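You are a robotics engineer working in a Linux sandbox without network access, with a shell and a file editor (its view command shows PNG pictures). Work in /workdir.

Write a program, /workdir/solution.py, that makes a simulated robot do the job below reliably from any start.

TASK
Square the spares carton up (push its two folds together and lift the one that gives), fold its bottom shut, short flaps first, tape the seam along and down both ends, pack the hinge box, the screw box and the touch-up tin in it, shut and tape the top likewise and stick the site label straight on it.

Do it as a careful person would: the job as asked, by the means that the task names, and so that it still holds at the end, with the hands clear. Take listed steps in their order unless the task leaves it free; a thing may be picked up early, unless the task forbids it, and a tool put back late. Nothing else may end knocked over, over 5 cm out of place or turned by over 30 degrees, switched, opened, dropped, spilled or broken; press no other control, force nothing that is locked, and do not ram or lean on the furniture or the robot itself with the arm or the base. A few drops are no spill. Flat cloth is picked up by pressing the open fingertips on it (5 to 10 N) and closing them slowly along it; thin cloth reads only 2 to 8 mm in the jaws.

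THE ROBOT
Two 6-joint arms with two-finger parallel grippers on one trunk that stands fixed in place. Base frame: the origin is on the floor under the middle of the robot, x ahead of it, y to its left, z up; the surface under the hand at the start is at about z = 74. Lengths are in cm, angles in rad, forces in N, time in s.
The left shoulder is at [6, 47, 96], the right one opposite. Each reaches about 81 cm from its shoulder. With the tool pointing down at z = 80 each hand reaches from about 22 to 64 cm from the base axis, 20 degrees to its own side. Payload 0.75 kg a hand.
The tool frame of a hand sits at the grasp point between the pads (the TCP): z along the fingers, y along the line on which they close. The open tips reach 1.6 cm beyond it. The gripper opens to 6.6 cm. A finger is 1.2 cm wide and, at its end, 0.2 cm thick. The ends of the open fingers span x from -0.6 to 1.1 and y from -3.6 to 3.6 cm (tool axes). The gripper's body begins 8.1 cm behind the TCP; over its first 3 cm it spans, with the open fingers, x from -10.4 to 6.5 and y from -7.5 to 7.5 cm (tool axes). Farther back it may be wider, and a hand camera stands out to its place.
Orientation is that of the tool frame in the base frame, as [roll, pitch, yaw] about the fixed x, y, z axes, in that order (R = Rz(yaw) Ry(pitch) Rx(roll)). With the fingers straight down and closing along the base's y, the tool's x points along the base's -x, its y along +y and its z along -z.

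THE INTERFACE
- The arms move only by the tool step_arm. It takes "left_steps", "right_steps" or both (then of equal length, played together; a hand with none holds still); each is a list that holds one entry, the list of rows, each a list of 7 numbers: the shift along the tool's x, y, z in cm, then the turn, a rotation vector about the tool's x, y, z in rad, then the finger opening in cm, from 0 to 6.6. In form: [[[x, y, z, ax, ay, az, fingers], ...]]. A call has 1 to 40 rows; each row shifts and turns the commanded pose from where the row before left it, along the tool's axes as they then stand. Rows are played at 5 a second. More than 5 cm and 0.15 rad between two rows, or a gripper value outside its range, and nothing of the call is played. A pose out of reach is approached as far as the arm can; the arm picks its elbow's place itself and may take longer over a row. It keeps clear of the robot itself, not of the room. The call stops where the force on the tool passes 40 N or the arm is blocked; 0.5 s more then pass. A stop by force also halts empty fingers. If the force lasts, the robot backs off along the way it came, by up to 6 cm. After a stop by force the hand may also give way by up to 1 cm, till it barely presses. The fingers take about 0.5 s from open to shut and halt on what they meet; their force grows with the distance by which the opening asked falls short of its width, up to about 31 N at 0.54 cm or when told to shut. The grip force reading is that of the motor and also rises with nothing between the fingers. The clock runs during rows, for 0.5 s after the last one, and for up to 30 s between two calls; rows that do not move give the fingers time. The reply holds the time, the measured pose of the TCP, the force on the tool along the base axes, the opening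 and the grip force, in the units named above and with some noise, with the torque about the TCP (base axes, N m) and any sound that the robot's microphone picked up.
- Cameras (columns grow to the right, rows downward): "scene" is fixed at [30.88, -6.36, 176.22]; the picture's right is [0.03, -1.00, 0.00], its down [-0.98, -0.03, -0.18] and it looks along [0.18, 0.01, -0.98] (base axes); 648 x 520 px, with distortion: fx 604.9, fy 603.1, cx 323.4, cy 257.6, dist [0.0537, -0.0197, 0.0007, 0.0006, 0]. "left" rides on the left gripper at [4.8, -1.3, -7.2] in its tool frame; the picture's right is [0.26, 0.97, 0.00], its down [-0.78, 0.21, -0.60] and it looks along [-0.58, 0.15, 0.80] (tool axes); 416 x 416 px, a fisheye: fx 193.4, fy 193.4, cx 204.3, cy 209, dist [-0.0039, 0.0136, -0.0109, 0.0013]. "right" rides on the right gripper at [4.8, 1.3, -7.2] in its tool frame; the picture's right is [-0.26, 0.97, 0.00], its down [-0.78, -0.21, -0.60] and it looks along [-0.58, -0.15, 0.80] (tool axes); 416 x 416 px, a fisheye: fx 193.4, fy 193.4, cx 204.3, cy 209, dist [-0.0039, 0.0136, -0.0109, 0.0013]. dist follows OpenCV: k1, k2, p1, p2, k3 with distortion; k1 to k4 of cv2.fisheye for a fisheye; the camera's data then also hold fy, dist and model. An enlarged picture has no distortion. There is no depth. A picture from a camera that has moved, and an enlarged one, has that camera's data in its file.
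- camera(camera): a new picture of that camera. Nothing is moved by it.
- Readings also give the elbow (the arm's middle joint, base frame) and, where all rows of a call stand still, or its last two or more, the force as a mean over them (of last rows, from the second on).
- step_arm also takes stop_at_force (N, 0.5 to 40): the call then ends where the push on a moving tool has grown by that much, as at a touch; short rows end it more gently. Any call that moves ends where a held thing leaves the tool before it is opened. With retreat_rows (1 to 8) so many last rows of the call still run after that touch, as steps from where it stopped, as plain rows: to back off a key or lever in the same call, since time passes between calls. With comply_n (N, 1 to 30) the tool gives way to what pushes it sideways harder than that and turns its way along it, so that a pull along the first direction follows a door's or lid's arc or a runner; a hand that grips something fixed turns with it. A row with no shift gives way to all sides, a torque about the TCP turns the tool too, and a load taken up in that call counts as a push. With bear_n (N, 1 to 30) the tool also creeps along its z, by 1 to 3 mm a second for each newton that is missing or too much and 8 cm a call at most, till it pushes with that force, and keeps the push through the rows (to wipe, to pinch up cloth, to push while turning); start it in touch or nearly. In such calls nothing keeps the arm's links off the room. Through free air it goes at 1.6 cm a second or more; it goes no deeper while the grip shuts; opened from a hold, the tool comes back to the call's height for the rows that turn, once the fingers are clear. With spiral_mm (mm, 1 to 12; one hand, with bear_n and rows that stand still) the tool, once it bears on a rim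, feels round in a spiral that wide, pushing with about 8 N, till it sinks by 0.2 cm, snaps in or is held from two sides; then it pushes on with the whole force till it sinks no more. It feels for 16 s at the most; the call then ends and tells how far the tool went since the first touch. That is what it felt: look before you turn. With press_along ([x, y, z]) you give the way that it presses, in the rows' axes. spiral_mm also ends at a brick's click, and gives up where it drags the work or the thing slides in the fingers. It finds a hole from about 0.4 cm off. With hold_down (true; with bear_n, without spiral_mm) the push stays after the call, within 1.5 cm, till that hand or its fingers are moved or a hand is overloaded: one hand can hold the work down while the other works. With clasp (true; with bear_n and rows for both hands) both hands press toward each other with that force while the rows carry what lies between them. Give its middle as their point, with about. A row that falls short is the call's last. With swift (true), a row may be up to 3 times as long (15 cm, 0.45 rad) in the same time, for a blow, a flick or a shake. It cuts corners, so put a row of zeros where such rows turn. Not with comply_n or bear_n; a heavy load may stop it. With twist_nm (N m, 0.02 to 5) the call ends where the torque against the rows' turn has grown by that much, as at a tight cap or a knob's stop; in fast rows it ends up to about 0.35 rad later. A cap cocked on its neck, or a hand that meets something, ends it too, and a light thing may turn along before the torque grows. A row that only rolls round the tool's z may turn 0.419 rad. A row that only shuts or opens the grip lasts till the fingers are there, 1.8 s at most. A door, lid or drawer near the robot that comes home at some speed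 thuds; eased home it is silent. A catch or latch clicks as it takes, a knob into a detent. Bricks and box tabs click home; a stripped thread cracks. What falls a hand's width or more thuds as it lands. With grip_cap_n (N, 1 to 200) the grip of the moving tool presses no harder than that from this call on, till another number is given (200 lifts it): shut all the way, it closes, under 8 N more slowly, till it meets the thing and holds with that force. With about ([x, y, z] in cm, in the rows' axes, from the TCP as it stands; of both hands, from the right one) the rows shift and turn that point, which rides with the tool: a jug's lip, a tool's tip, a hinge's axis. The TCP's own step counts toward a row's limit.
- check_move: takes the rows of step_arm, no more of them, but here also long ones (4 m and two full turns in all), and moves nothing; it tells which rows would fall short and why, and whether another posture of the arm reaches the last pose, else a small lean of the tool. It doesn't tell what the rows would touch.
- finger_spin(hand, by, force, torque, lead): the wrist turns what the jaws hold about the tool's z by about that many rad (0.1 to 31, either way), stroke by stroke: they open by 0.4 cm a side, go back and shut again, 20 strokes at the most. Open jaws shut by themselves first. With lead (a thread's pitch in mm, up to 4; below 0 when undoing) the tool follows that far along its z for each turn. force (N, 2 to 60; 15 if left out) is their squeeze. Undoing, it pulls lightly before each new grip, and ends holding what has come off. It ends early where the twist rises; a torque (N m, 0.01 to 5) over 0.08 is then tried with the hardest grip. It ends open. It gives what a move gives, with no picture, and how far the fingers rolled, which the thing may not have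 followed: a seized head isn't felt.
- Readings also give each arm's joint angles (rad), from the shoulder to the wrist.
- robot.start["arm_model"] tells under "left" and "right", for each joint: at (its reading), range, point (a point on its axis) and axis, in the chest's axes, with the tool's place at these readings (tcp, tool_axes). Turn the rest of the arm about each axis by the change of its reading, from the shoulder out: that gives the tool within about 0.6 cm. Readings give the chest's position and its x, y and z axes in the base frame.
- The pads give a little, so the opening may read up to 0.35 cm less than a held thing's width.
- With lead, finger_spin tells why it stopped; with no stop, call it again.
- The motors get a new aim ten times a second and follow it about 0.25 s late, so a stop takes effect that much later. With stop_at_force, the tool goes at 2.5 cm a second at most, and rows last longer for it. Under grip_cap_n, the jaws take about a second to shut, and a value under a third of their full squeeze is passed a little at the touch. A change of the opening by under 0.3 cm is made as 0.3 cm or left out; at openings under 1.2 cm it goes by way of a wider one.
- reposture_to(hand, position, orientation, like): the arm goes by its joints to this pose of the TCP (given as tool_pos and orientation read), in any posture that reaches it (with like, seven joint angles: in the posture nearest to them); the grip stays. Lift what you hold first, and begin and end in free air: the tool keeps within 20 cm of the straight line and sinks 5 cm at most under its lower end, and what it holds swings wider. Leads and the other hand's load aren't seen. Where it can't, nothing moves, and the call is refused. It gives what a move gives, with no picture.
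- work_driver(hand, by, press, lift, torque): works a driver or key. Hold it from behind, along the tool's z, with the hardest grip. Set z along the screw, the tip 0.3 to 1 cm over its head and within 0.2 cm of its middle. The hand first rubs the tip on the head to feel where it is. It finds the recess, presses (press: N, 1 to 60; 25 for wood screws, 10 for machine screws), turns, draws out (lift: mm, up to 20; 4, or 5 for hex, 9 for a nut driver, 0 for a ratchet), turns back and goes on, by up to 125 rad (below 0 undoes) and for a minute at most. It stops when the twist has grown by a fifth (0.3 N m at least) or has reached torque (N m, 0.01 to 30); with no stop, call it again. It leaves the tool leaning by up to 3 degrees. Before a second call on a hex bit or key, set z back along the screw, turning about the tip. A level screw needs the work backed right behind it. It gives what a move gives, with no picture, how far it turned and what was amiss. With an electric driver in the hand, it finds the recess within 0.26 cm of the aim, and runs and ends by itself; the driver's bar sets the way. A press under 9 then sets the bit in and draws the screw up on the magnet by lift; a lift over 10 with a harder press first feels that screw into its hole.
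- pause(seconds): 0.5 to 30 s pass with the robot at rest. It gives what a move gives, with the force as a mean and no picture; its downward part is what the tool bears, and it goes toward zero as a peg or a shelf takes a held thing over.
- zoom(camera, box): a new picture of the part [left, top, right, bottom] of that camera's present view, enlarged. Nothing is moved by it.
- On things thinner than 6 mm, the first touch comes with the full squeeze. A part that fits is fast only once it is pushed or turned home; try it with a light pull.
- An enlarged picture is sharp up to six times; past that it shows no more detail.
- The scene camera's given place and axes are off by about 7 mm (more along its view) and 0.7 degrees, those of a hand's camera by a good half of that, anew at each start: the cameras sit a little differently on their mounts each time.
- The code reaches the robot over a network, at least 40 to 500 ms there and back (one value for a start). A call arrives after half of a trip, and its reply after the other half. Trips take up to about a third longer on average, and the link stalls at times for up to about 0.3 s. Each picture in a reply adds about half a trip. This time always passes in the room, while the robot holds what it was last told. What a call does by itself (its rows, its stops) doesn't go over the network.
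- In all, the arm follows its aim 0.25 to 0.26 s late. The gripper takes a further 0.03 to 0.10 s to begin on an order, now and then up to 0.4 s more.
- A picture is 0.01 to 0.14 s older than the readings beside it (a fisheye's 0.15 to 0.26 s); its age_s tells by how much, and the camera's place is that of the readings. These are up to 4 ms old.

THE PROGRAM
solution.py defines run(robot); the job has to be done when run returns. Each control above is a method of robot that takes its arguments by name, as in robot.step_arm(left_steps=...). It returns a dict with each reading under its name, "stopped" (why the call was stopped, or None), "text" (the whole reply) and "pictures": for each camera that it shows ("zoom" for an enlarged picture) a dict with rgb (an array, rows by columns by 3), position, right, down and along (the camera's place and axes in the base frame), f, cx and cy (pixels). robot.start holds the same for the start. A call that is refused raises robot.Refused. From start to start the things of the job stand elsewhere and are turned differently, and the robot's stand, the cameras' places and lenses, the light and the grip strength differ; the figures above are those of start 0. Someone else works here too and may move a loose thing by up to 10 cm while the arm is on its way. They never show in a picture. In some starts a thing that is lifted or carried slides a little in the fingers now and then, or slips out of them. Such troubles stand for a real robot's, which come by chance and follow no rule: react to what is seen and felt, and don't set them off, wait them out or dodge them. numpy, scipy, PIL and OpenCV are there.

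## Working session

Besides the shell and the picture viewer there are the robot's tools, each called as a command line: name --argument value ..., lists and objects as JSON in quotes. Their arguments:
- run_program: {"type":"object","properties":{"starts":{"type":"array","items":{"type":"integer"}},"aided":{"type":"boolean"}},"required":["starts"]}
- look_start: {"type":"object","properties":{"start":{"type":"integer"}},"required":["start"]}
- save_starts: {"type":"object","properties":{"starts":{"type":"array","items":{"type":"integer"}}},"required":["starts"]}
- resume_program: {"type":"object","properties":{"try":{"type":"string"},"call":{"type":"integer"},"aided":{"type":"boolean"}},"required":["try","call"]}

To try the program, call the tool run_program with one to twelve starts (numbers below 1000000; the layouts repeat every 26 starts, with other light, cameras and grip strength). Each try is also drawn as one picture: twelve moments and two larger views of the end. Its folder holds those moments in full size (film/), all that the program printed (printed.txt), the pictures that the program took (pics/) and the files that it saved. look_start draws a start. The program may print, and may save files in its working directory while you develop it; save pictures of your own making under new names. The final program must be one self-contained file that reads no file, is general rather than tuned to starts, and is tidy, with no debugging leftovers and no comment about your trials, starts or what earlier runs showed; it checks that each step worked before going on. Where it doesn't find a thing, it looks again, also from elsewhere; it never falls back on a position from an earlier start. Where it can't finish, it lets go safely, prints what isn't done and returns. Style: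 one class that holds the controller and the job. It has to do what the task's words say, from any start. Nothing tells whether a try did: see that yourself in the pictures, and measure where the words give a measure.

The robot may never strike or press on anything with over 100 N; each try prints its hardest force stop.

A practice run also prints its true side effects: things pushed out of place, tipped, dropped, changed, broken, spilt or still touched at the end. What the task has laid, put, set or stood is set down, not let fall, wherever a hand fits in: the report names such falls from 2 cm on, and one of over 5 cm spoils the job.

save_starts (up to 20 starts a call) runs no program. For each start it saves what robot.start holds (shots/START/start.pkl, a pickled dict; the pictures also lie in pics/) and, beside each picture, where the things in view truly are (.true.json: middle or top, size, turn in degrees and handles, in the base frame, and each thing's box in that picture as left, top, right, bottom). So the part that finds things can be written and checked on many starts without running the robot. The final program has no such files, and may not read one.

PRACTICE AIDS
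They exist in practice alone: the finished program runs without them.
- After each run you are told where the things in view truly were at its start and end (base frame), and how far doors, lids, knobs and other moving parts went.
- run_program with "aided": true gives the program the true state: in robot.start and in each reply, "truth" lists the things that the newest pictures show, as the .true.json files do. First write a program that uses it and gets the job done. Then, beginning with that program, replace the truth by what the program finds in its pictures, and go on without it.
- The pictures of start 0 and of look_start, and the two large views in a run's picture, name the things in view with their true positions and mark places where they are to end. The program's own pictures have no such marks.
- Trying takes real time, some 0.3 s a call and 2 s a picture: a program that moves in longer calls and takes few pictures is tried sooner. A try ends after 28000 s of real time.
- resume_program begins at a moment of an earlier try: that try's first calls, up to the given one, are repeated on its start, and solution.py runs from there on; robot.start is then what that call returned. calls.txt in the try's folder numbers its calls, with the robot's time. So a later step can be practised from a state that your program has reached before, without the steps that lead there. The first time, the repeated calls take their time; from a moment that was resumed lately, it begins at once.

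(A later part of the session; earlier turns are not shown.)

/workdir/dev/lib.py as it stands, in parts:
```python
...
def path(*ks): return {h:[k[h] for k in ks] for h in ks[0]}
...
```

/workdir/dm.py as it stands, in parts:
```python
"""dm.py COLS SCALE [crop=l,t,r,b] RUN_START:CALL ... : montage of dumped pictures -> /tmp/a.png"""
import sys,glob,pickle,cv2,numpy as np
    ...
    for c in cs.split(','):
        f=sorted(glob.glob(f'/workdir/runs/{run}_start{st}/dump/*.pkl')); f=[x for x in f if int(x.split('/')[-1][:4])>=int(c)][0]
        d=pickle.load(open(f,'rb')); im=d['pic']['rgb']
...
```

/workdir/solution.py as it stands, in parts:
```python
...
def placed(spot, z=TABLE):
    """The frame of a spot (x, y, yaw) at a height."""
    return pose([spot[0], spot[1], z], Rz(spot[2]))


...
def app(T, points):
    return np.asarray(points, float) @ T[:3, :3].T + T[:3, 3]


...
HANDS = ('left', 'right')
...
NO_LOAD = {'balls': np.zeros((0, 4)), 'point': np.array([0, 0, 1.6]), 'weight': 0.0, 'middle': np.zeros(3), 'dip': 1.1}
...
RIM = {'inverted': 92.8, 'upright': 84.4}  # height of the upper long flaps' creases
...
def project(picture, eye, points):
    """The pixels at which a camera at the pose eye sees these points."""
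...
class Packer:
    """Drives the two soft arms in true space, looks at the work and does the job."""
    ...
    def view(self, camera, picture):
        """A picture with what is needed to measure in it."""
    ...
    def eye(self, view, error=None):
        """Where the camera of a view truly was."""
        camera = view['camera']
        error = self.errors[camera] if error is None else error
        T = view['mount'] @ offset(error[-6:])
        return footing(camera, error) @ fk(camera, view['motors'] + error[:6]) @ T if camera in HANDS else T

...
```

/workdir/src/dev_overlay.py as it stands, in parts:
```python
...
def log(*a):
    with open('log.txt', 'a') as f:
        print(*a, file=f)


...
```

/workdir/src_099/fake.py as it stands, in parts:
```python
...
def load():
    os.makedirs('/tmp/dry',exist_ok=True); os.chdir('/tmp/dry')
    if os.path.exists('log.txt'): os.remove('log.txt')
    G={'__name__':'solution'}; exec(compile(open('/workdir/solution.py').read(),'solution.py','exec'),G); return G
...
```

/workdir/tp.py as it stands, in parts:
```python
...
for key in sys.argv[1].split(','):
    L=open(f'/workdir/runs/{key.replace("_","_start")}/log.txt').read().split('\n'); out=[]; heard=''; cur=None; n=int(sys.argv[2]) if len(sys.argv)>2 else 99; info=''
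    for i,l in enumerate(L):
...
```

resume_program --try "099_start33" --call 199 --aided true

```text
start 33: the program ran to its end; ended at 910 s after 271 calls; force stops 0; side effects: site tape gun is still touched; picture: runs/100_start33/film.png
truly, at the start (base frame, cm): hinge box middle [43.2, 15.8, 75.8], turned 116.0 degrees; spares carton inside top [43.5, -13.3, 82.8], turned -99.0 degrees; screw box middle [29.9, 6.6, 75.9], turned -31.0 degrees; touch-up tin middle [31.5, 23.5, 76.0], turned -74.0 degrees; site label middle [55.5, 13.0, 81.5], turned -90.0 degrees; spares carton front bottom flap middle [38.7, -12.5, 74.2], turned to 0.0 degrees (shut 90.0, open 0.0); spares carton left bottom flap middle [39.6, -9.1, 74.9], turned to 0.0 degrees (shut 90.0, open 0.0); spares carton back bottom flap middle [36.0, -29.3, 75.2], turned to 0.0 degrees (shut 90.0, open 0.0); spares carton left wall middle [48.5, -10.6, 74.9], turned to 2.0 degrees (shut 90.0, open 0.0); spares carton back wall middle [45.2, -30.8, 75.2], turned to 178.0 degrees (shut 90.0, open 0.0); spares carton front top flap middle [57.2, -15.5, 74.2], turned to 0.0 degrees (shut 90.0, open 0.0); spares carton left top flap middle [57.4, -12.0, 74.9], turned to 0.0 degrees (shut 90.0, open 0.0); spares carton back top flap middle [54.5, -32.3, 75.2], turned to 0.0 degrees (shut 90.0, open 0.0); label feeder middle [58.1, 13.0, 77.7], turned -90.0 degrees; red tape gun middle [45.9, -53.3, 76.9], turned 5.0 degrees
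truly, at the end (base frame, cm): spares carton middle [34.7, -14.4, 87.6], turned -32.0 degrees; hinge box middle [53.0, 28.4, 75.8], turned -179.0 degrees; spares carton inside top [39.3, -7.0, 92.1], turned -32.0 degrees; screw box middle [31.3, 34.3, 75.9], turned 1.0 degrees; touch-up tin middle [31.5, 23.5, 76.0], turned -74.0 degrees; site label middle [55.5, 13.0, 81.5], turned -90.0 degrees; red tape gun middle [21.7, 4.9, 110.6], turned -29.0 degrees; spares carton back bottom flap middle [41.7, -3.4, 92.7], turned to 90.3 degrees (shut 90.0, open 0.0); spares carton back wall middle [44.0, 0.3, 87.6], turned to 90.6 degrees (shut 90.0, open 0.0); spares carton left bottom flap middle [32.7, -2.9, 92.3], turned to 90.0 degrees (shut 90.0, open 0.0); spares carton front bottom flap middle [37.0, -10.7, 92.7], turned to 89.8 degrees (shut 90.0, open 0.0); spares carton left wall middle [29.0, -0.6, 87.6], turned to 89.4 degrees (shut 90.0, open 0.0); spares carton right bottom flap middle [46.1, -11.2, 92.3], turned to 90.0 degrees (shut 90.0, open 0.0); spares carton back top flap middle [43.9, 0.1, 78.3], turned to 2.2 degrees (shut 90.0, open 0.0); spares carton right wall middle [49.7, -13.5, 87.6], turned to 89.4 degrees (shut 90.0, open 0.0); label feeder middle [58.1, 13.0, 77.7], turned -90.0 degrees
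truly, parts that move: spares carton front bottom flap turns from 90 (shut) to 0 (open) degrees: 0 at the start, -1.2 to 90.3 on the way, 89.8 at the end; spares carton left bottom flap turns from 90 (shut) to 0 (open) degrees: 0 at the start, -16.4 to 138.7 on the way, 90 at the end; spares carton back bottom flap turns from 90 (shut) to 0 (open) degrees: 0 at the start, -0.2 to 90.3 on the way, 90.3 at the end; spares carton left wall turns from 90 (shut) to 0 (open) degrees: 2 at the start, 2 to 135 on the way, 89.4 at the end; spares carton back wall turns from 90 (shut) to 0 (open) degrees: 178 at the start, 45 to 178 on the way, 90.6 at the end; spares carton front top flap turns from 90 (shut) to 0 (open) degrees: 0 at the start, -13.5 to 4.6 on the way, 1.8 at the end; spares carton left top flap turns from 90 (shut) to 0 (open) degrees: 0 at the start, 0 to 0 on the way, -0 at the end; spares carton back top flap turns from 90 (shut) to 0 (open) degrees: 0 at the start, 0 to 15.9 on the way, 2.2 at the end
```

```bash
cd /workdir; cat > tt.sh <<'EOF'
#!/bin/bash
# tt.sh RUN_START : tape log with the true roller
grep -v "take_gun\|gun in hand\|find gun" /workdir/runs/${1/_/_start}/log.txt | sed -e 's/  */ /g' -e 's/\[ /[/g' -e 's/\.\([] ]\)/\1/g' -e 's/ \]/]/g' -e 's/:[0-9]* / /' -e 's/R p\[[^]]*\] e\[[^]]*\]//' -e 's/ age 0//' -e 's/NOTE [0-9]* heard//' | awk '/TRUE/{printf "%s",$0;next} /^ *(rip|snap)/{h=$0;next} {printf "\n%s%s",$0,h;h=""}' | sed -e 's/TRUE roller/T/; s/roller//; s/carton//' | cut -c1-190; echo
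EOF
chmod +x tt.sh; ./tt.sh 100_33
```

```text
#### 6 shut t=449 cpu=1 mem=95
== 6t call 199 t 449
[200] tape L p[34 -3.2 94.6] e[-0.2 -0.3 -0] F[-0 -2 30] w4.48
 T bbf=90 fbf=90 lbf=90 rbf=90 btf=2 ftf=4 ltf=-0 bw=90 lw=90 | inside [39.5, -6.2, 92.1] y-34.0 tNone | spares [34.7, -13.4, 87.6] y-34.0 t90
 slip [0.39 0.46 0.37 0.46 0.37 0.28]  [0.24 0 -0.61] swing 1.8
[211] tape  F[5 2 -1] w2.2  [-6.2 11.4 37] aim [-6.7 11.7 37.8] s-157 T [-6.6 11.2 36.9] s-156  [39.6 -6.2 146 89.6]
[214] tape  F[-8 -1 -1] w2.2  [-15.7 0.2 -6] aim [-16 0 -5] s154 T [-15.9 -0.4 -5.7] s154  [39.6 -6.2 146 89.6]
 slip [0.82 0.84 0.82 0.79 0.82 0.59]  [0.06 0 -1.23] swing 4.1
[218] tape  F[4 1 -5] w2.2  [-14.1 0.2 -5.5] aim [-14.4 0 -4.7] s157 T [-14.1 0.3 -5.3] s158  [39.6 -6.2 146 89.6]
[220] tape  F[12 -3 -6] w2.2  [-13.5 -0.1 -4.9] aim [-13.6 0 -4.5] s160  rip T [-13.6 -0.2 -4.9] s159  [39.6 -6.2 146 89.6]
[222] tape  F[15 -3 -10] w2.2  [-13.5 -0.1 -1.8] aim [-13.6 0 -2] s158  rip T [-13.5 -0 -1.9] s157  [39.6 -6.2 146 89.6]
[224] tape  F[14 -4 -10] w2.2  [-13.5 -0.1 -0.2] aim [-13.6 -0 -0.3] s158  rip T [-13.5 -0.1 -0.5] s157  [39.6 -6.2 146 89.6]
[226] tape  F[8 4 -4] w2.2  [-11.4 0.1 2.6] aim [-11.2 -0 2.4] s90 T [-11.2 -0.3 2.5] s90  [39.6 -6.2 146 89.6]
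[228] tape  F[-0 1 6] w2.2  [-11.5 0.2 1.3] aim [-11.1 0 1.3] s89  rip T [-11 0.1 1.3] s90  [39.6 -6.2 146 89.6]
[230] tape  F[6 3 1] w2.2  [-9.4 0.4 1.3] aim [-8.8 0 1.3] s86  rip T [-9.1 0 1.3] s87  [39.6 -6.2 146 89.6]
[232] tape  F[7 3 -0] w2.2  [-7.2 0.4 1.3] aim [-6.5 0 1.3] s85  rip T [-6.9 0 1.3] s85  [39.6 -6.2 146 89.6]
[234] tape  F[5 3 1] w2.2  [-5 0.4 1.3] aim [-4.2 0 1.3] s82  rip T [-4.7 0.1 1.3] s83  [39.6 -6.2 146 89.6]
[236] tape  F[6 4 1] w2.2  [-3.1 0.4 1.3] aim [-2.2 0 1.3] s80  rip T [-2.7 0.4 1.3] s81  [39.6 -6.2 146 89.6]
[238] tape L p[34 -3.2 94.7] e[-0.1 -0.3 0] F[-3 3 3] w4.56
[239] tape L p[41.3 4.7 98.3] e[0.4 0 0] F[-0 0 2] w0.0
[240] tape L p[40.3 1.2 94.7] e[-0.1 -0.1 0.1] F[-6 7 3] w0.0
[241] tape L p[40.4 1 94.7] e[0.1 -0.3 0.1] F[-3 4 18] w0.0
[242] tape  F[5 4 1] w2.2  [-1 0.5 1.3] aim [-0.2 0 1.3] s78  rip T [-0.3 -0.4 1.3] s80  [39.4 -7 149 89.6]
[244] tape  F[5 4 1] w2.2  [0.9 0.4 1.3] aim [1.8 -0 1.3] s76  rip T [1.5 -0.6 1.3] s77  [39.4 -7 149 89.6]
[246] tape  F[5 2 1] w2.2  [2.9 0.5 1.3] aim [3.8 0 1.3] s74  rip T [3.6 -0.4 1.2] s75  [39.4 -7 149 89.6]
[248] tape  F[-2 -5 3] w2.2  [4.7 0.4 1.3] aim [5.8 0 1.3] s72  rip T [5.2 -0.8 1.3] s72  [39.4 -7 149 89.6]
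[250] tape  F[-1 -5 1] w2.2  [7.1 0.2 1.3] aim [7.8 0 1.3] s70  rip T [7.5 -1.1 1.3] s71  [39.4 -7 149 89.6]
[252] tape  F[-0 -6 1] w2.2  [9 0.1 1.2] aim [9.8 0 1.3] s68  rip T [9.5 -1.2 1.3] s69  [39.4 -7 149 89.6]
[254] tape  F[-0 -6 2] w2.2  [10.4 0 1.3] aim [11.4 -0 1.3] s66  rip T [10.9 -1.3 1.2] s66  [39.4 -7 149 89.6]
[256] tape L p[40.4 1.1 94.7] e[0.1 -0.3 0.1] F[2 -1 24] w0.0  F[1 -5 -2] w2.2  [14.1 -0.2 -0.8] aim [14.6 -0 -1.1] s7 T [14.4 -1.9 -0.9] s8  [39.4 -7 149 89.6]
[258] tape  F[-5 10 -10] w2.32  [12.5 -0.2 -0.4] aim [13.6 -0 -1.1] s7 T [13.8 -1.3 -2.2] s14  [39.5 -7 149 89.6]
[260] coax  F[-4 5 -5] w2.32  [12.3 -0.5 -0.7] aim [13.6 -0.2 -1.1] s7 T [13.7 -1.2 -2.6] s14  [39.5 -7 149 89.6]
[262] coax  F[-5 8 -6] w2.36  [12.3 -0.4 -0.8] aim [13.6 -0.2 -1.1] s7  rip T [13.8 -1 -2.9] s15  [39.5 -7 149 89.6]
[264] tape  F[-2 0 -1] w2.47  [11.2 -0.4 -2.2] aim [13.6 -0.3 -2.7] s6 T [13.9 -1 -6] s21  [39.5 -7 149 89.6]
[266] coax  F[-2 -3 -1] w2.47  [10.9 -1 -2.6] aim [13.6 -0.7 -3] s7 T [13.8 -1.4 -6.7] s22  [39.5 -7 149 89.6]
[268] coax  F[-2 -1 -1] w2.51  [10.9 -1 -2.5] aim [13.6 -0.7 -3] s7 T [13.8 -1.3 -6.6] s22  [39.5 -7 149 89.6]
[270] coax  F[-1 2 -1] w2.51  [10.7 0.1 -2.3] aim [13.6 0.3 -3] s7 T [14 -0.3 -6.7] s23  [39.5 -7 149 89.6]
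[272] coax  F[-1 -0 -1] w2.51  [10.7 -2.4 -2.2] aim [13.6 -1.9 -3] s7 T [13.8 -2.6 -6.6] s23  [39.5 -7 149 89.6]
[274] coax  F[-1 -0 -2] w2.51  [10.6 -1.2 -2.3] aim [13.6 -0.8 -2.9] s6 T [13.9 -1.5 -6.9] s24  [39.5 -7 149 89.6]
[276] coax  F[-2 1 -2] w2.51  [10.5 0.4 -2.4] aim [13.6 0.7 -3] s6 T [13.9 0.1 -7.1] s24  [39.5 -7 149 89.6]
[278] coax  F[-2 -2 -1] w2.55  [10.4 -2.5 -2.4] aim [13.6 -2.3 -3] s7 T [13.9 -2.5 -7.3] s25  [39.5 -7 149 89.6]
TROUBLE the tape does not take [('tape', 2000), ('coax', 1398)]
 T bbf=90 fbf=90 lbf=90 rbf=90 btf=2 bw=90 lw=90 rw=90 | inside [39.5, -7.0, 92.1] y-31.0 tNone | spares [35.0, -14.5, 87.6] y-31.0 t90
[281] let_go  F[-0 -4 -2] w2.55
[282] let_go  F[-0 -3 -2] w2.55
[283] let_go  F[-1 8 -8] w2.55  [13.4 0.6 0.4] aim [13.8 0.7 0.1] s8
 slip [0.08 0.18 0.1 0.11 0.1 0.37]  [-3.41 0 -8.44] swing 33.5
[286] lay_gun_down  F[-4 1 -6] w2.2  [-18.8 10.5 35.9] aim [-18.8 9.8 35.3] s82  snap
[288] lay_gun_down  F[-3 3 -2] w2.2  [-44.3 29.7 -9.8] aim [-44.8 29.6 -9] s2
[289] lay_gun_down  F[2 0 -4] w2.2  [-46 30.4 -14] aim [-45.8 30.8 -14.8] s-1
[290] lay_gun_down  F[2 -1 0] w2.2
[291] lay_gun_down  F[-0 1 1] w3.8
[292] lay_gun_down  F[0 -0 -3] w3.8
[293] let_go  F[0 -1 -3] w3.8
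[294] inspect  F[-5 -4 -4] w6.57
 find inverted share [0.72 0.72] [39.5 -7.2 149 88.9 90 90 90 90] true [39.5 -7 149 89.5 90 90 90.1 90.3]
 confirm lit card 99999999
 seam right [0.48 -3 0]
 seam scene [0.08 3 0.25]
[298] tape L p[40.5 1 94.6] e[0.1 -0.3 0.1] F[-0 1 25] w0.0
 T bbf=90 fbf=90 lbf=90 rbf=90 btf=2 ftf=3 bw=90 lw=90 | inside [39.5, -7.0, 92.1] y-31.0 tNone | spares [35.0, -14.4, 87.6] y-31.0 t90
 slip [0.46 0.44 0.41 0.4 0.42 0.23]  [0.34 0 0.27] swing 0.4
[316] tape  F[5 2 -1] w2.2  [-4.3 11.3 37.3] aim [-4.8 11.7 38.1] s-157 T [-5.9 10 36.7] s-156  [39.5 -7 149 89.5]
[319] tape  F[-7 -0 -2] w2.2  [-15.6 0.4 -6.3] aim [-16 -0 -5] s148 T [-15.9 -0.4 -6] s149  [39.5 -7 149 89.5]
 slip [0.64 0.63 0.65 0.64 0.84 0.39]  [-0.28 0 -0.66] swing 2.4
[323] tape  F[1 0 -2] w2.2  [-14.5 -0.1 -4.6] aim [-14.4 -0 -4.7] s162 T [-14.3 -0.1 -4.4] s163  [39.5 -7 149 89.5]
[325] tape  F[10 -5 -3] w2.2  [-13.9 0.1 -4.6] aim [-13.6 0 -4.5] s165  rip T [-13.8 0.1 -4.6] s165  [39.4 -7 149 89.5]
[327] tape  F[14 -4 -9] w2.2  [-13.8 0.2 -2.4] aim [-13.6 0 -2] s164  rip T [-13.7 -0.1 -2.5] s164  [39.4 -7 148 89.5]
[329] tape  F[15 -4 -11] w2.2  [-13.8 0.1 -0.8] aim [-13.6 -0 -0.3] s164  rip T [-13.7 -0.1 -0.9] s164  [39.4 -7 148 89.5]
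[331] tape  F[7 4 -5] w2.2  [-11.2 0.2 2.3] aim [-11.2 0 2.4] s90 T [-11.4 0.1 1.9] s90  [39.4 -7 148 89.5]
[333] tape  F[3 1 9] w2.2  [-11.3 -0.1 1.6] aim [-11 0 1.3] s90  rip T [-11.1 -0.1 1.3] s91  [39.4 -7 148 89.5]
[335] tape  F[5 3 3] w2.2  [-9.3 0.2 1.6] aim [-8.8 -0 1.3] s88  rip T [-9.2 0.2 1.3] s88  [39.4 -7 148 89.5]
[337] tape  F[5 3 5] w2.2  [-7 0.2 1.6] aim [-6.4 0 1.3] s86  rip T [-6.8 0.3 1.3] s87  [39.4 -7 148 89.5]
[339] tape  F[5 3 4] w2.2  [-4.8 0.3 1.6] aim [-4.2 0 1.3] s83  rip T [-4.6 0.4 1.3] s85  [39.4 -7 148 89.5]
[341] tape  F[5 3 4] w2.2  [-3 0.3 1.6] aim [-2.2 -0 1.3] s81  rip T [-2.9 0.5 1.3] s82  [39.4 -7 148 89.5]
[343] tape L p[40.5 1 94.7] e[0.2 -0.4 0.1] F[0 1 1] w0.0
[344] tape L p[40.1 3.7 98.4] e[-0.1 -0.1 0.2] F[6 -6 -1] w0.0
[345] tape L p[40.1 0.5 94.7] e[0.2 0.1 0.1] F[-6 6 4] w0.0
[346] tape L p[40.2 0.4 94.7] e[0.3 -0 0.1] F[-1 2 20] w0.0
[347] tape  F[4 3 4] w2.2  [-0.8 0.3 1.6] aim [-0.2 0 1.3] s79  rip T [-0.7 0.4 1.3] s80  [39.3 -7 148 89.5]
[349] tape  F[4 3 5] w2.2  [1.1 0.2 1.6] aim [1.8 0 1.3] s77  rip T [1.1 0.5 1.3] s78  [39.3 -7 148 89.5]
[351] tape  F[2 2 4] w2.2  [3.1 0.3 1.7] aim [3.8 -0 1.3] s75  rip T [3.2 0.5 1.3] s76  [39.3 -7 148 89.5]
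[353] tape  F[4 3 6] w2.2  [4.8 0.2 1.6] aim [5.8 0 1.3] s72  rip T [4.7 0.6 1.3] s73  [39.3 -7 148 89.5]
[355] tape  F[2 0 6] w2.2  [6.9 0.3 1.6] aim [7.8 0 1.3] s71  rip T [6.7 0.6 1.3] s71  [39.3 -7 148 89.5]
[357] tape  F[1 -4 6] w2.2  [8.6 -0 1.6] aim [9.8 -0 1.3] s68  rip T [8.2 0.3 1.3] s68  [39.3 -7 148 89.5]
[359] tape  F[1 -4 5] w2.2  [10.2 -0.1 1.6] aim [11.4 0 1.3] s66 T [10 0.2 1.2] s67  [39.3 -7 148 89.5]
[361] coax  F[0 -4 8] w2.2  [10.5 -0.1 1.6] aim [11.7 0 1.3] s65  rip, rip T [10.3 0.1 1.2] s66  [39.3 -7 148 89.5]
[363] tape L p[40.2 0.3 94.6] e[0.3 -0.1 0] F[3 -1 27] w0.0  F[1 -6 -2] w2.2  [14.4 -0 -1.2] aim [14.6 0 -1.1] s8 T [13.9 0 -1.5] s9  [39.3 -7.1 148 89.5]
[365] tape  F[-3 10 -8] w2.43  [12.4 -0.1 -1.1] aim [13.6 0 -1.1] s8  rip T [13.7 0.4 -5.5] s24  [39.4 -7 148 89.5]
[367] tape  F[-2 -4 -2] w2.55  [11.4 -0.4 -2.7] aim [13.6 -0.4 -2.7] s8 T [13.7 0.2 -7.4] s25  [39.4 -7 148 89.5]
[369] coax  F[-2 0 -1] w2.55  [11.3 -1 -2.9] aim [13.6 -1 -3] s8 T [13.6 -0.6 -7.5] s25  [39.4 -7 148 89.5]
[371] coax  F[-2 -1 -1] w2.55  [11.2 -1.1 -2.9] aim [13.6 -1 -3] s8 T [13.6 -0.7 -7.7] s26  [39.4 -7 148 89.5]
[373] coax  F[-2 -2 -1] w2.55  [11.2 0 -2.7] aim [13.6 0.1 -3] s8 T [13.7 0.6 -7.8] s26  [39.4 -6.9 148 89.5]
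[375] coax  F[-2 -5 -2] w2.58  [11 -2 -3.1] aim [13.6 -2.1 -3] s8 T [13.7 -1.2 -8.2] s27  [39.4 -6.9 148 89.5]
[377] coax  F[-2 -1 -1] w2.58  [11 -1 -2.9] aim [13.6 -1 -3.1] s7 T [13.7 -0.4 -8.1] s27  [39.4 -6.9 148 89.5]
[379] coax  F[-1 -1 -1] w2.58  [11 0.3 -2.9] aim [13.6 0.5 -3] s7 T [13.7 0.9 -8.1] s27  [39.4 -6.9 148 89.5]
[381] coax  F[-2 -3 -1] w2.58  [10.8 -2.6 -3] aim [13.6 -2.5 -3] s8 T [13.7 -1.9 -8.2] s28  [39.4 -6.9 148 89.5]
TROUBLE the tape does not take [('tape', 2000), ('coax', 1398)]
 T bbf=90 fbf=90 lbf=90 rbf=90 btf=3 bw=90 lw=90 rw=90 | inside [39.4, -6.9, 92.1] y-32.0 tNone | spares [34.9, -14.3, 87.6] y-32.0 t90
[384] let_go  F[-1 -5 -2] w2.58
[385] let_go  F[-0 -4 -2] w2.58
[386] let_go  F[-1 8 -8] w2.58  [13.5 0.2 -0.1] aim [13.7 0.5 -0] s8
 slip [0 0.07 0.2 0.17 0.09 0.3]  [-3.4 0 -8.75] swing 30.1
[389] lay_gun_down  F[-4 0 -7] w2.2  [-17.7 10 36.2] aim [-17.6 9.6 36.4] s87  snap
[392] lay_gun_down  F[-0 0 -3] w2.2  [-44.2 30.1 -10] aim [-44.4 30 -9] s1
[393] lay_gun_down  F[4 -1 -6] w2.2  [-45.3 30.8 -14.5] aim [-45.4 31.3 -15.4] s-1
[394] lay_gun_down  F[1 -0 0] w2.2
[395] lay_gun_down  F[1 -0 1] w3.8
[396] lay_gun_down  F[-1 0 -4] w3.8
[397] let_go  F[1 0 -3] w3.8
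[398] inspect  F[-6 -6 -5] w6.57
 find inverted share [0.73 0.73] [39.4 -7 148.4 89.1 90 90 90 90] true [39.4 -6.9 148 89.5 90 90 90 90.3]
 confirm lit card 99999999
 seam right [0.53 -3 0]
 seam scene [0.24 -3 0]
[402] tape L p[40.2 0.5 94.6] e[0.3 0.1 0.1] F[1 0 23] w0.0
 T bbf=90 fbf=90 lbf=90 rbf=90 btf=3 ftf=2 bw=90 lw=90 rw=90 | inside [39.4, -6.9, 92.1] y-32.0 tNone | spares [34.9, -14.3, 87.6] y-32.0 t90
 slip [0.45 0.45 0.48 0.46 0.47 0.18]  [0.18 0 -0.9] swing 3.8
[414] tape  F[4 1 -2] w2.2  [-6.2 10.6 37.9] aim [-6.7 11.2 38.5] s-152 T [-6 11 38.1] s-151  [39.4 -7 148 89.5]
[417] tape  F[-9 -1 -1] w2.2  [-15.6 0.1 -6.4] aim [-16 0 -5] s153 T [-15.6 0.5 -6.3] s154  [39.4 -7 148 89.5]
 slip [0.67 0.67 0.69 0.67 0.69 0.56]  [0.27 0 -0.53] swing 2.4
[421] tape  F[2 -0 -2] w2.2  [-14.6 0 -4.5] aim [-14.4 0 -4.7] s162 T [-14.6 -0 -4.4] s163  [39.4 -7 148 89.5]
[423] tape  F[9 -3 -1] w2.2  [-13.5 -0.1 -4.4] aim [-13.6 0 -4.5] s165  rip T [-13.7 -0 -4.5] s165  [39.3 -7 148 89.4]
[425] tape  F[16 -3 -10] w2.2  [-13.5 0 -2.4] aim [-13.6 0 -2] s163  rip T [-13.6 0.2 -2.4] s164  [39.3 -7 148 89.4]
[427] tape  F[16 -3 -10] w2.2  [-13.4 0.1 -0.8] aim [-13.6 0 -0.3] s163  rip T [-13.7 0.3 -0.9] s163  [39.3 -7 148 89.4]
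[429] tape  F[8 2 -5] w2.2  [-11.1 0.2 2.3] aim [-11.2 -0 2.4] s91 T [-11.1 0.3 2.4] s91  [39.3 -7 148 89.4]
[431] tape  F[1 1 7] w2.2  [-11.3 0.2 1.2] aim [-11.1 0 1.3] s89  rip T [-11 0.5 1.3] s90  [39.3 -7 148 89.4]
[433] tape  F[7 3 1] w2.2  [-9.2 0.5 1.2] aim [-8.8 -0 1.3] s87  rip T [-8.9 0.7 1.4] s89  [39.3 -7 148 89.4]
[435] tape  F[6 3 1] w2.2  [-6.9 0.4 1.3] aim [-6.5 0 1.3] s85  rip T [-6.8 0.8 1.3] s86  [39.3 -7 148 89.4]
[437] tape  F[5 3 2] w2.2  [-4.8 0.4 1.2] aim [-4.2 -0 1.3] s83  rip T [-4.6 0.7 1.3] s84  [39.3 -7 148 89.4]
[439] tape  F[4 3 2] w2.2  [-2.7 0.5 1.3] aim [-2.2 -0 1.3] s81  rip T [-2.4 0.9 1.3] s82  [39.3 -7 148 89.4]
[441] tape L p[40.1 0.2 94.7] e[0.2 -0.2 0.1] F[-4 4 1] w0.0
[442] tape L p[40.4 3.9 98.2] e[0.1 -0 -0] F[5 -6 0] w0.0
[443] tape L p[39.9 0.7 94.7] e[0 0.1 0.1] F[-5 5 2] w0.0
[444] tape L p[40 0.5 94.7] e[0.1 -0.1 0.1] F[2 -0 21] w0.0
[445] tape  F[4 3 3] w2.2  [-0.9 0.4 1.2] aim [-0.2 0 1.3] s79  rip T [-0.8 0.9 1.3] s79  [39.3 -7.1 148 89.4]
[447] tape  F[3 4 3] w2.2  [1.2 0.5 1.2] aim [1.8 0 1.3] s77  rip T [1.5 0.8 1.3] s78  [39.3 -7.1 148 89.4]
[449] tape  F[3 3 2] w2.2  [3.3 0.6 1.2] aim [3.8 -0 1.3] s75  rip T [3.6 1.1 1.3] s76  [39.3 -7.1 148 89.4]
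[451] tape  F[3 2 4] w2.2  [5.2 0.5 1.2] aim [5.8 0 1.3] s73  rip T [5.4 0.9 1.3] s74  [39.3 -7.1 148 89.4]
[453] tape  F[-0 -4 5] w2.2  [6.7 0.4 1.2] aim [7.8 0 1.3] s70  rip T [6.7 1.1 1.3] s70  [39.3 -7.1 148 89.4]
[455] tape  F[0 -5 3] w2.2  [8.9 0.2 1.2] aim [9.8 0 1.3] s68  rip T [9.1 0.6 1.3] s69  [39.3 -7.1 148 89.4]
[457] tape  F[-1 -6 4] w2.2  [10.6 0 1.2] aim [11.4 -0 1.3] s66  rip T [10.8 0.6 1.3] s67  [39.3 -7.1 148 89.4]
[459] tape L p[40 0.5 94.7] e[0.1 -0.1 0.1] F[-0 2 24] w0.0  F[1 -6 -2] w2.2  [14.5 0.1 -1.1] aim [14.6 0 -1.1] s8 T [14.4 -0.4 -1.4] s9  [39.3 -7.1 148 89.4]
[461] tape  F[-5 9 -8] w2.36  [12.8 0 -0.9] aim [13.6 -0 -1.1] s8  rip T [13.5 0.1 -2.9] s15  [39.3 -7 148 89.4]
[463] tape  F[-4 -3 -1] w2.39  [12.5 -0.3 -2.5] aim [13.6 -0.3 -2.7] s8  rip T [13.6 0.2 -5.2] s18  [39.3 -7 148 89.4]
[465] tape  F[-3 -3 0] w2.39  [12.4 -0.6 -4.1] aim [13.6 -0.6 -4.3] s8 T [13.7 0 -6.9] s18  [39.3 -7 148 89.4]
[467] tape  F[0 3 -7] w2.36  [18.9 -0.5 3.5] aim [19 -0.6 4] s61  snap T [21.3 -0.8 2.8] s70  [39.3 -7 148 89.4]
[469] tape L p[40.1 0.5 94.7] e[0.1 -0.1 0.1] F[-3 4 2] w0.0
[470] tape L p[40.4 4.1 98.2] e[0.1 0.1 0] F[7 -5 -1] w0.0
 T bbf=90 fbf=90 lbf=90 rbf=90 btf=2 bw=91 lw=89 rw=89 | inside [39.3, -7.0, 92.1] y-32.0 tNone | spares [34.7, -14.4, 87.6] y-32.0 t90
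== 7 call 470 t 910
```

```bash
cd /workdir; cat dm.py; cat > pk.py <<'EOF'
"""pk.py RUN_START,... : the tape unrolled (far end, top, near end) from the peek pictures -> /tmp/a.png"""
import sys,glob,pickle,numpy as np,cv2
sys.path.insert(0,'/workdir')
import solution as S
from solution import *
rows=[]
for key in sys.argv[1].split(','):
  for d in sorted(glob.glob(f'/workdir/runs/{key.replace("_","_start")}'+('' if '_' in key else '_start*'))):
    D=[(f,pickle.load(open(f,'rb'))) for f in sorted(glob.glob(d+'/dump/*.pkl'))]
    for i,(f,x) in enumerate(D):
        if x['where'].startswith('peek') and x['src']=='left':
            st='upright' if 'upright' in x['spots'] else 'inverted'; K=placed(x['spots'][st],RIM[st]); parts=[]
            top=[y for _,y in D[:i] if y['src']=='scene'][-1]; far=D[i+1][1] if i+1<len(D) and D[i+1][1]['where'].startswith('peek') else x
            for y,pts in ((far,lambda s,a:np.stack([0*s-12.2,a,s],-1)),(top,lambda s,a:np.stack([s,a,0*s],-1)),(x,lambda s,a:np.stack([0*s+12.2,a,-8-s],-1))):
                b=S.Packer.__new__(S.Packer); b.now,b.errors,b.grey=y['now'],y['errors'],y['grey']; b.jaw={h:3 for h in HANDS}; b.load={h:NO_LOAD for h in HANDS}
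                v=b.view(y['src'],y['pic']); s=np.arange(-12,12,.08) if y is top else np.arange(-8,0,.08)
                ss,aa=np.meshgrid(s,np.arange(-4,4,.08)); uv=project(y['pic'],b.eye(v),app(K,pts(ss,aa))).astype(np.float32)
                im=cv2.remap(np.asarray(y['pic']['rgb'],np.uint8),uv[...,0],uv[...,1],cv2.INTER_LINEAR).astype(float); im*=150/np.median(im[...,0]+1); im[:,-1]=0; parts.append(np.clip(im,0,255).astype(np.uint8))
            im=np.ascontiguousarray(np.hstack(parts)); cv2.putText(im,d[-11:].replace('start','')+st[:3],(110,12),0,.45,(255,255,0),1); im[-2:]=255; im[:,-3:]=255; rows.append(im)
while len(rows)%3: rows.append(0*rows[0])
cv2.imwrite('/tmp/a.png',np.vstack([np.hstack(rows[i:i+3]) for i in range(0,len(rows),3)])[...,::-1])
EOF
python3 pk.py 098,099
```

```text
"""dm.py COLS SCALE [crop=l,t,r,b] RUN_START:CALL ... : montage of dumped pictures -> /tmp/a.png"""
import sys,glob,pickle,cv2,numpy as np
cols,scale=int(sys.argv[1]),float(sys.argv[2]); ims=[]; crop=None
for a in sys.argv[3:]:
    if a.startswith('crop='): crop=list(map(int,a[5:].split(','))) if a[5:] else None; continue
    r,cs=a.split(':'); run,st=r.split('_')
    for c in cs.split(','):
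        f=sorted(glob.glob(f'/workdir/runs/{run}_start{st}/dump/*.pkl')); f=[x for x in f if int(x.split('/')[-1][:4])>=int(c)][0]
        d=pickle.load(open(f,'rb')); im=d['pic']['rgb']
        if crop and d['src']=='scene': im=im[crop[1]:crop[3],crop[0]:crop[2]]
        im=cv2.resize(im,None,fx=scale,fy=scale,interpolation=cv2.INTER_CUBIC if scale>1 else cv2.INTER_AREA)
        cv2.putText(im,f"{st}:{d['calls']}",(3,12),0,.4,(255,255,0)); ims.append(im)
H=max(i.shape[0] for i in ims); W=max(i.shape[1] for i in ims)
ims=[np.pad(i,((0,H-i.shape[0]+2),(0,W-i.shape[1]+2),(0,0))) for i in ims]
while len(ims)%cols: ims.append(ims[0]*0)
cv2.imwrite('/tmp/a.png',np.vstack([np.hstack(ims[i:i+cols]) for i in range(0,len(ims),cols)])[...,::-1])
```

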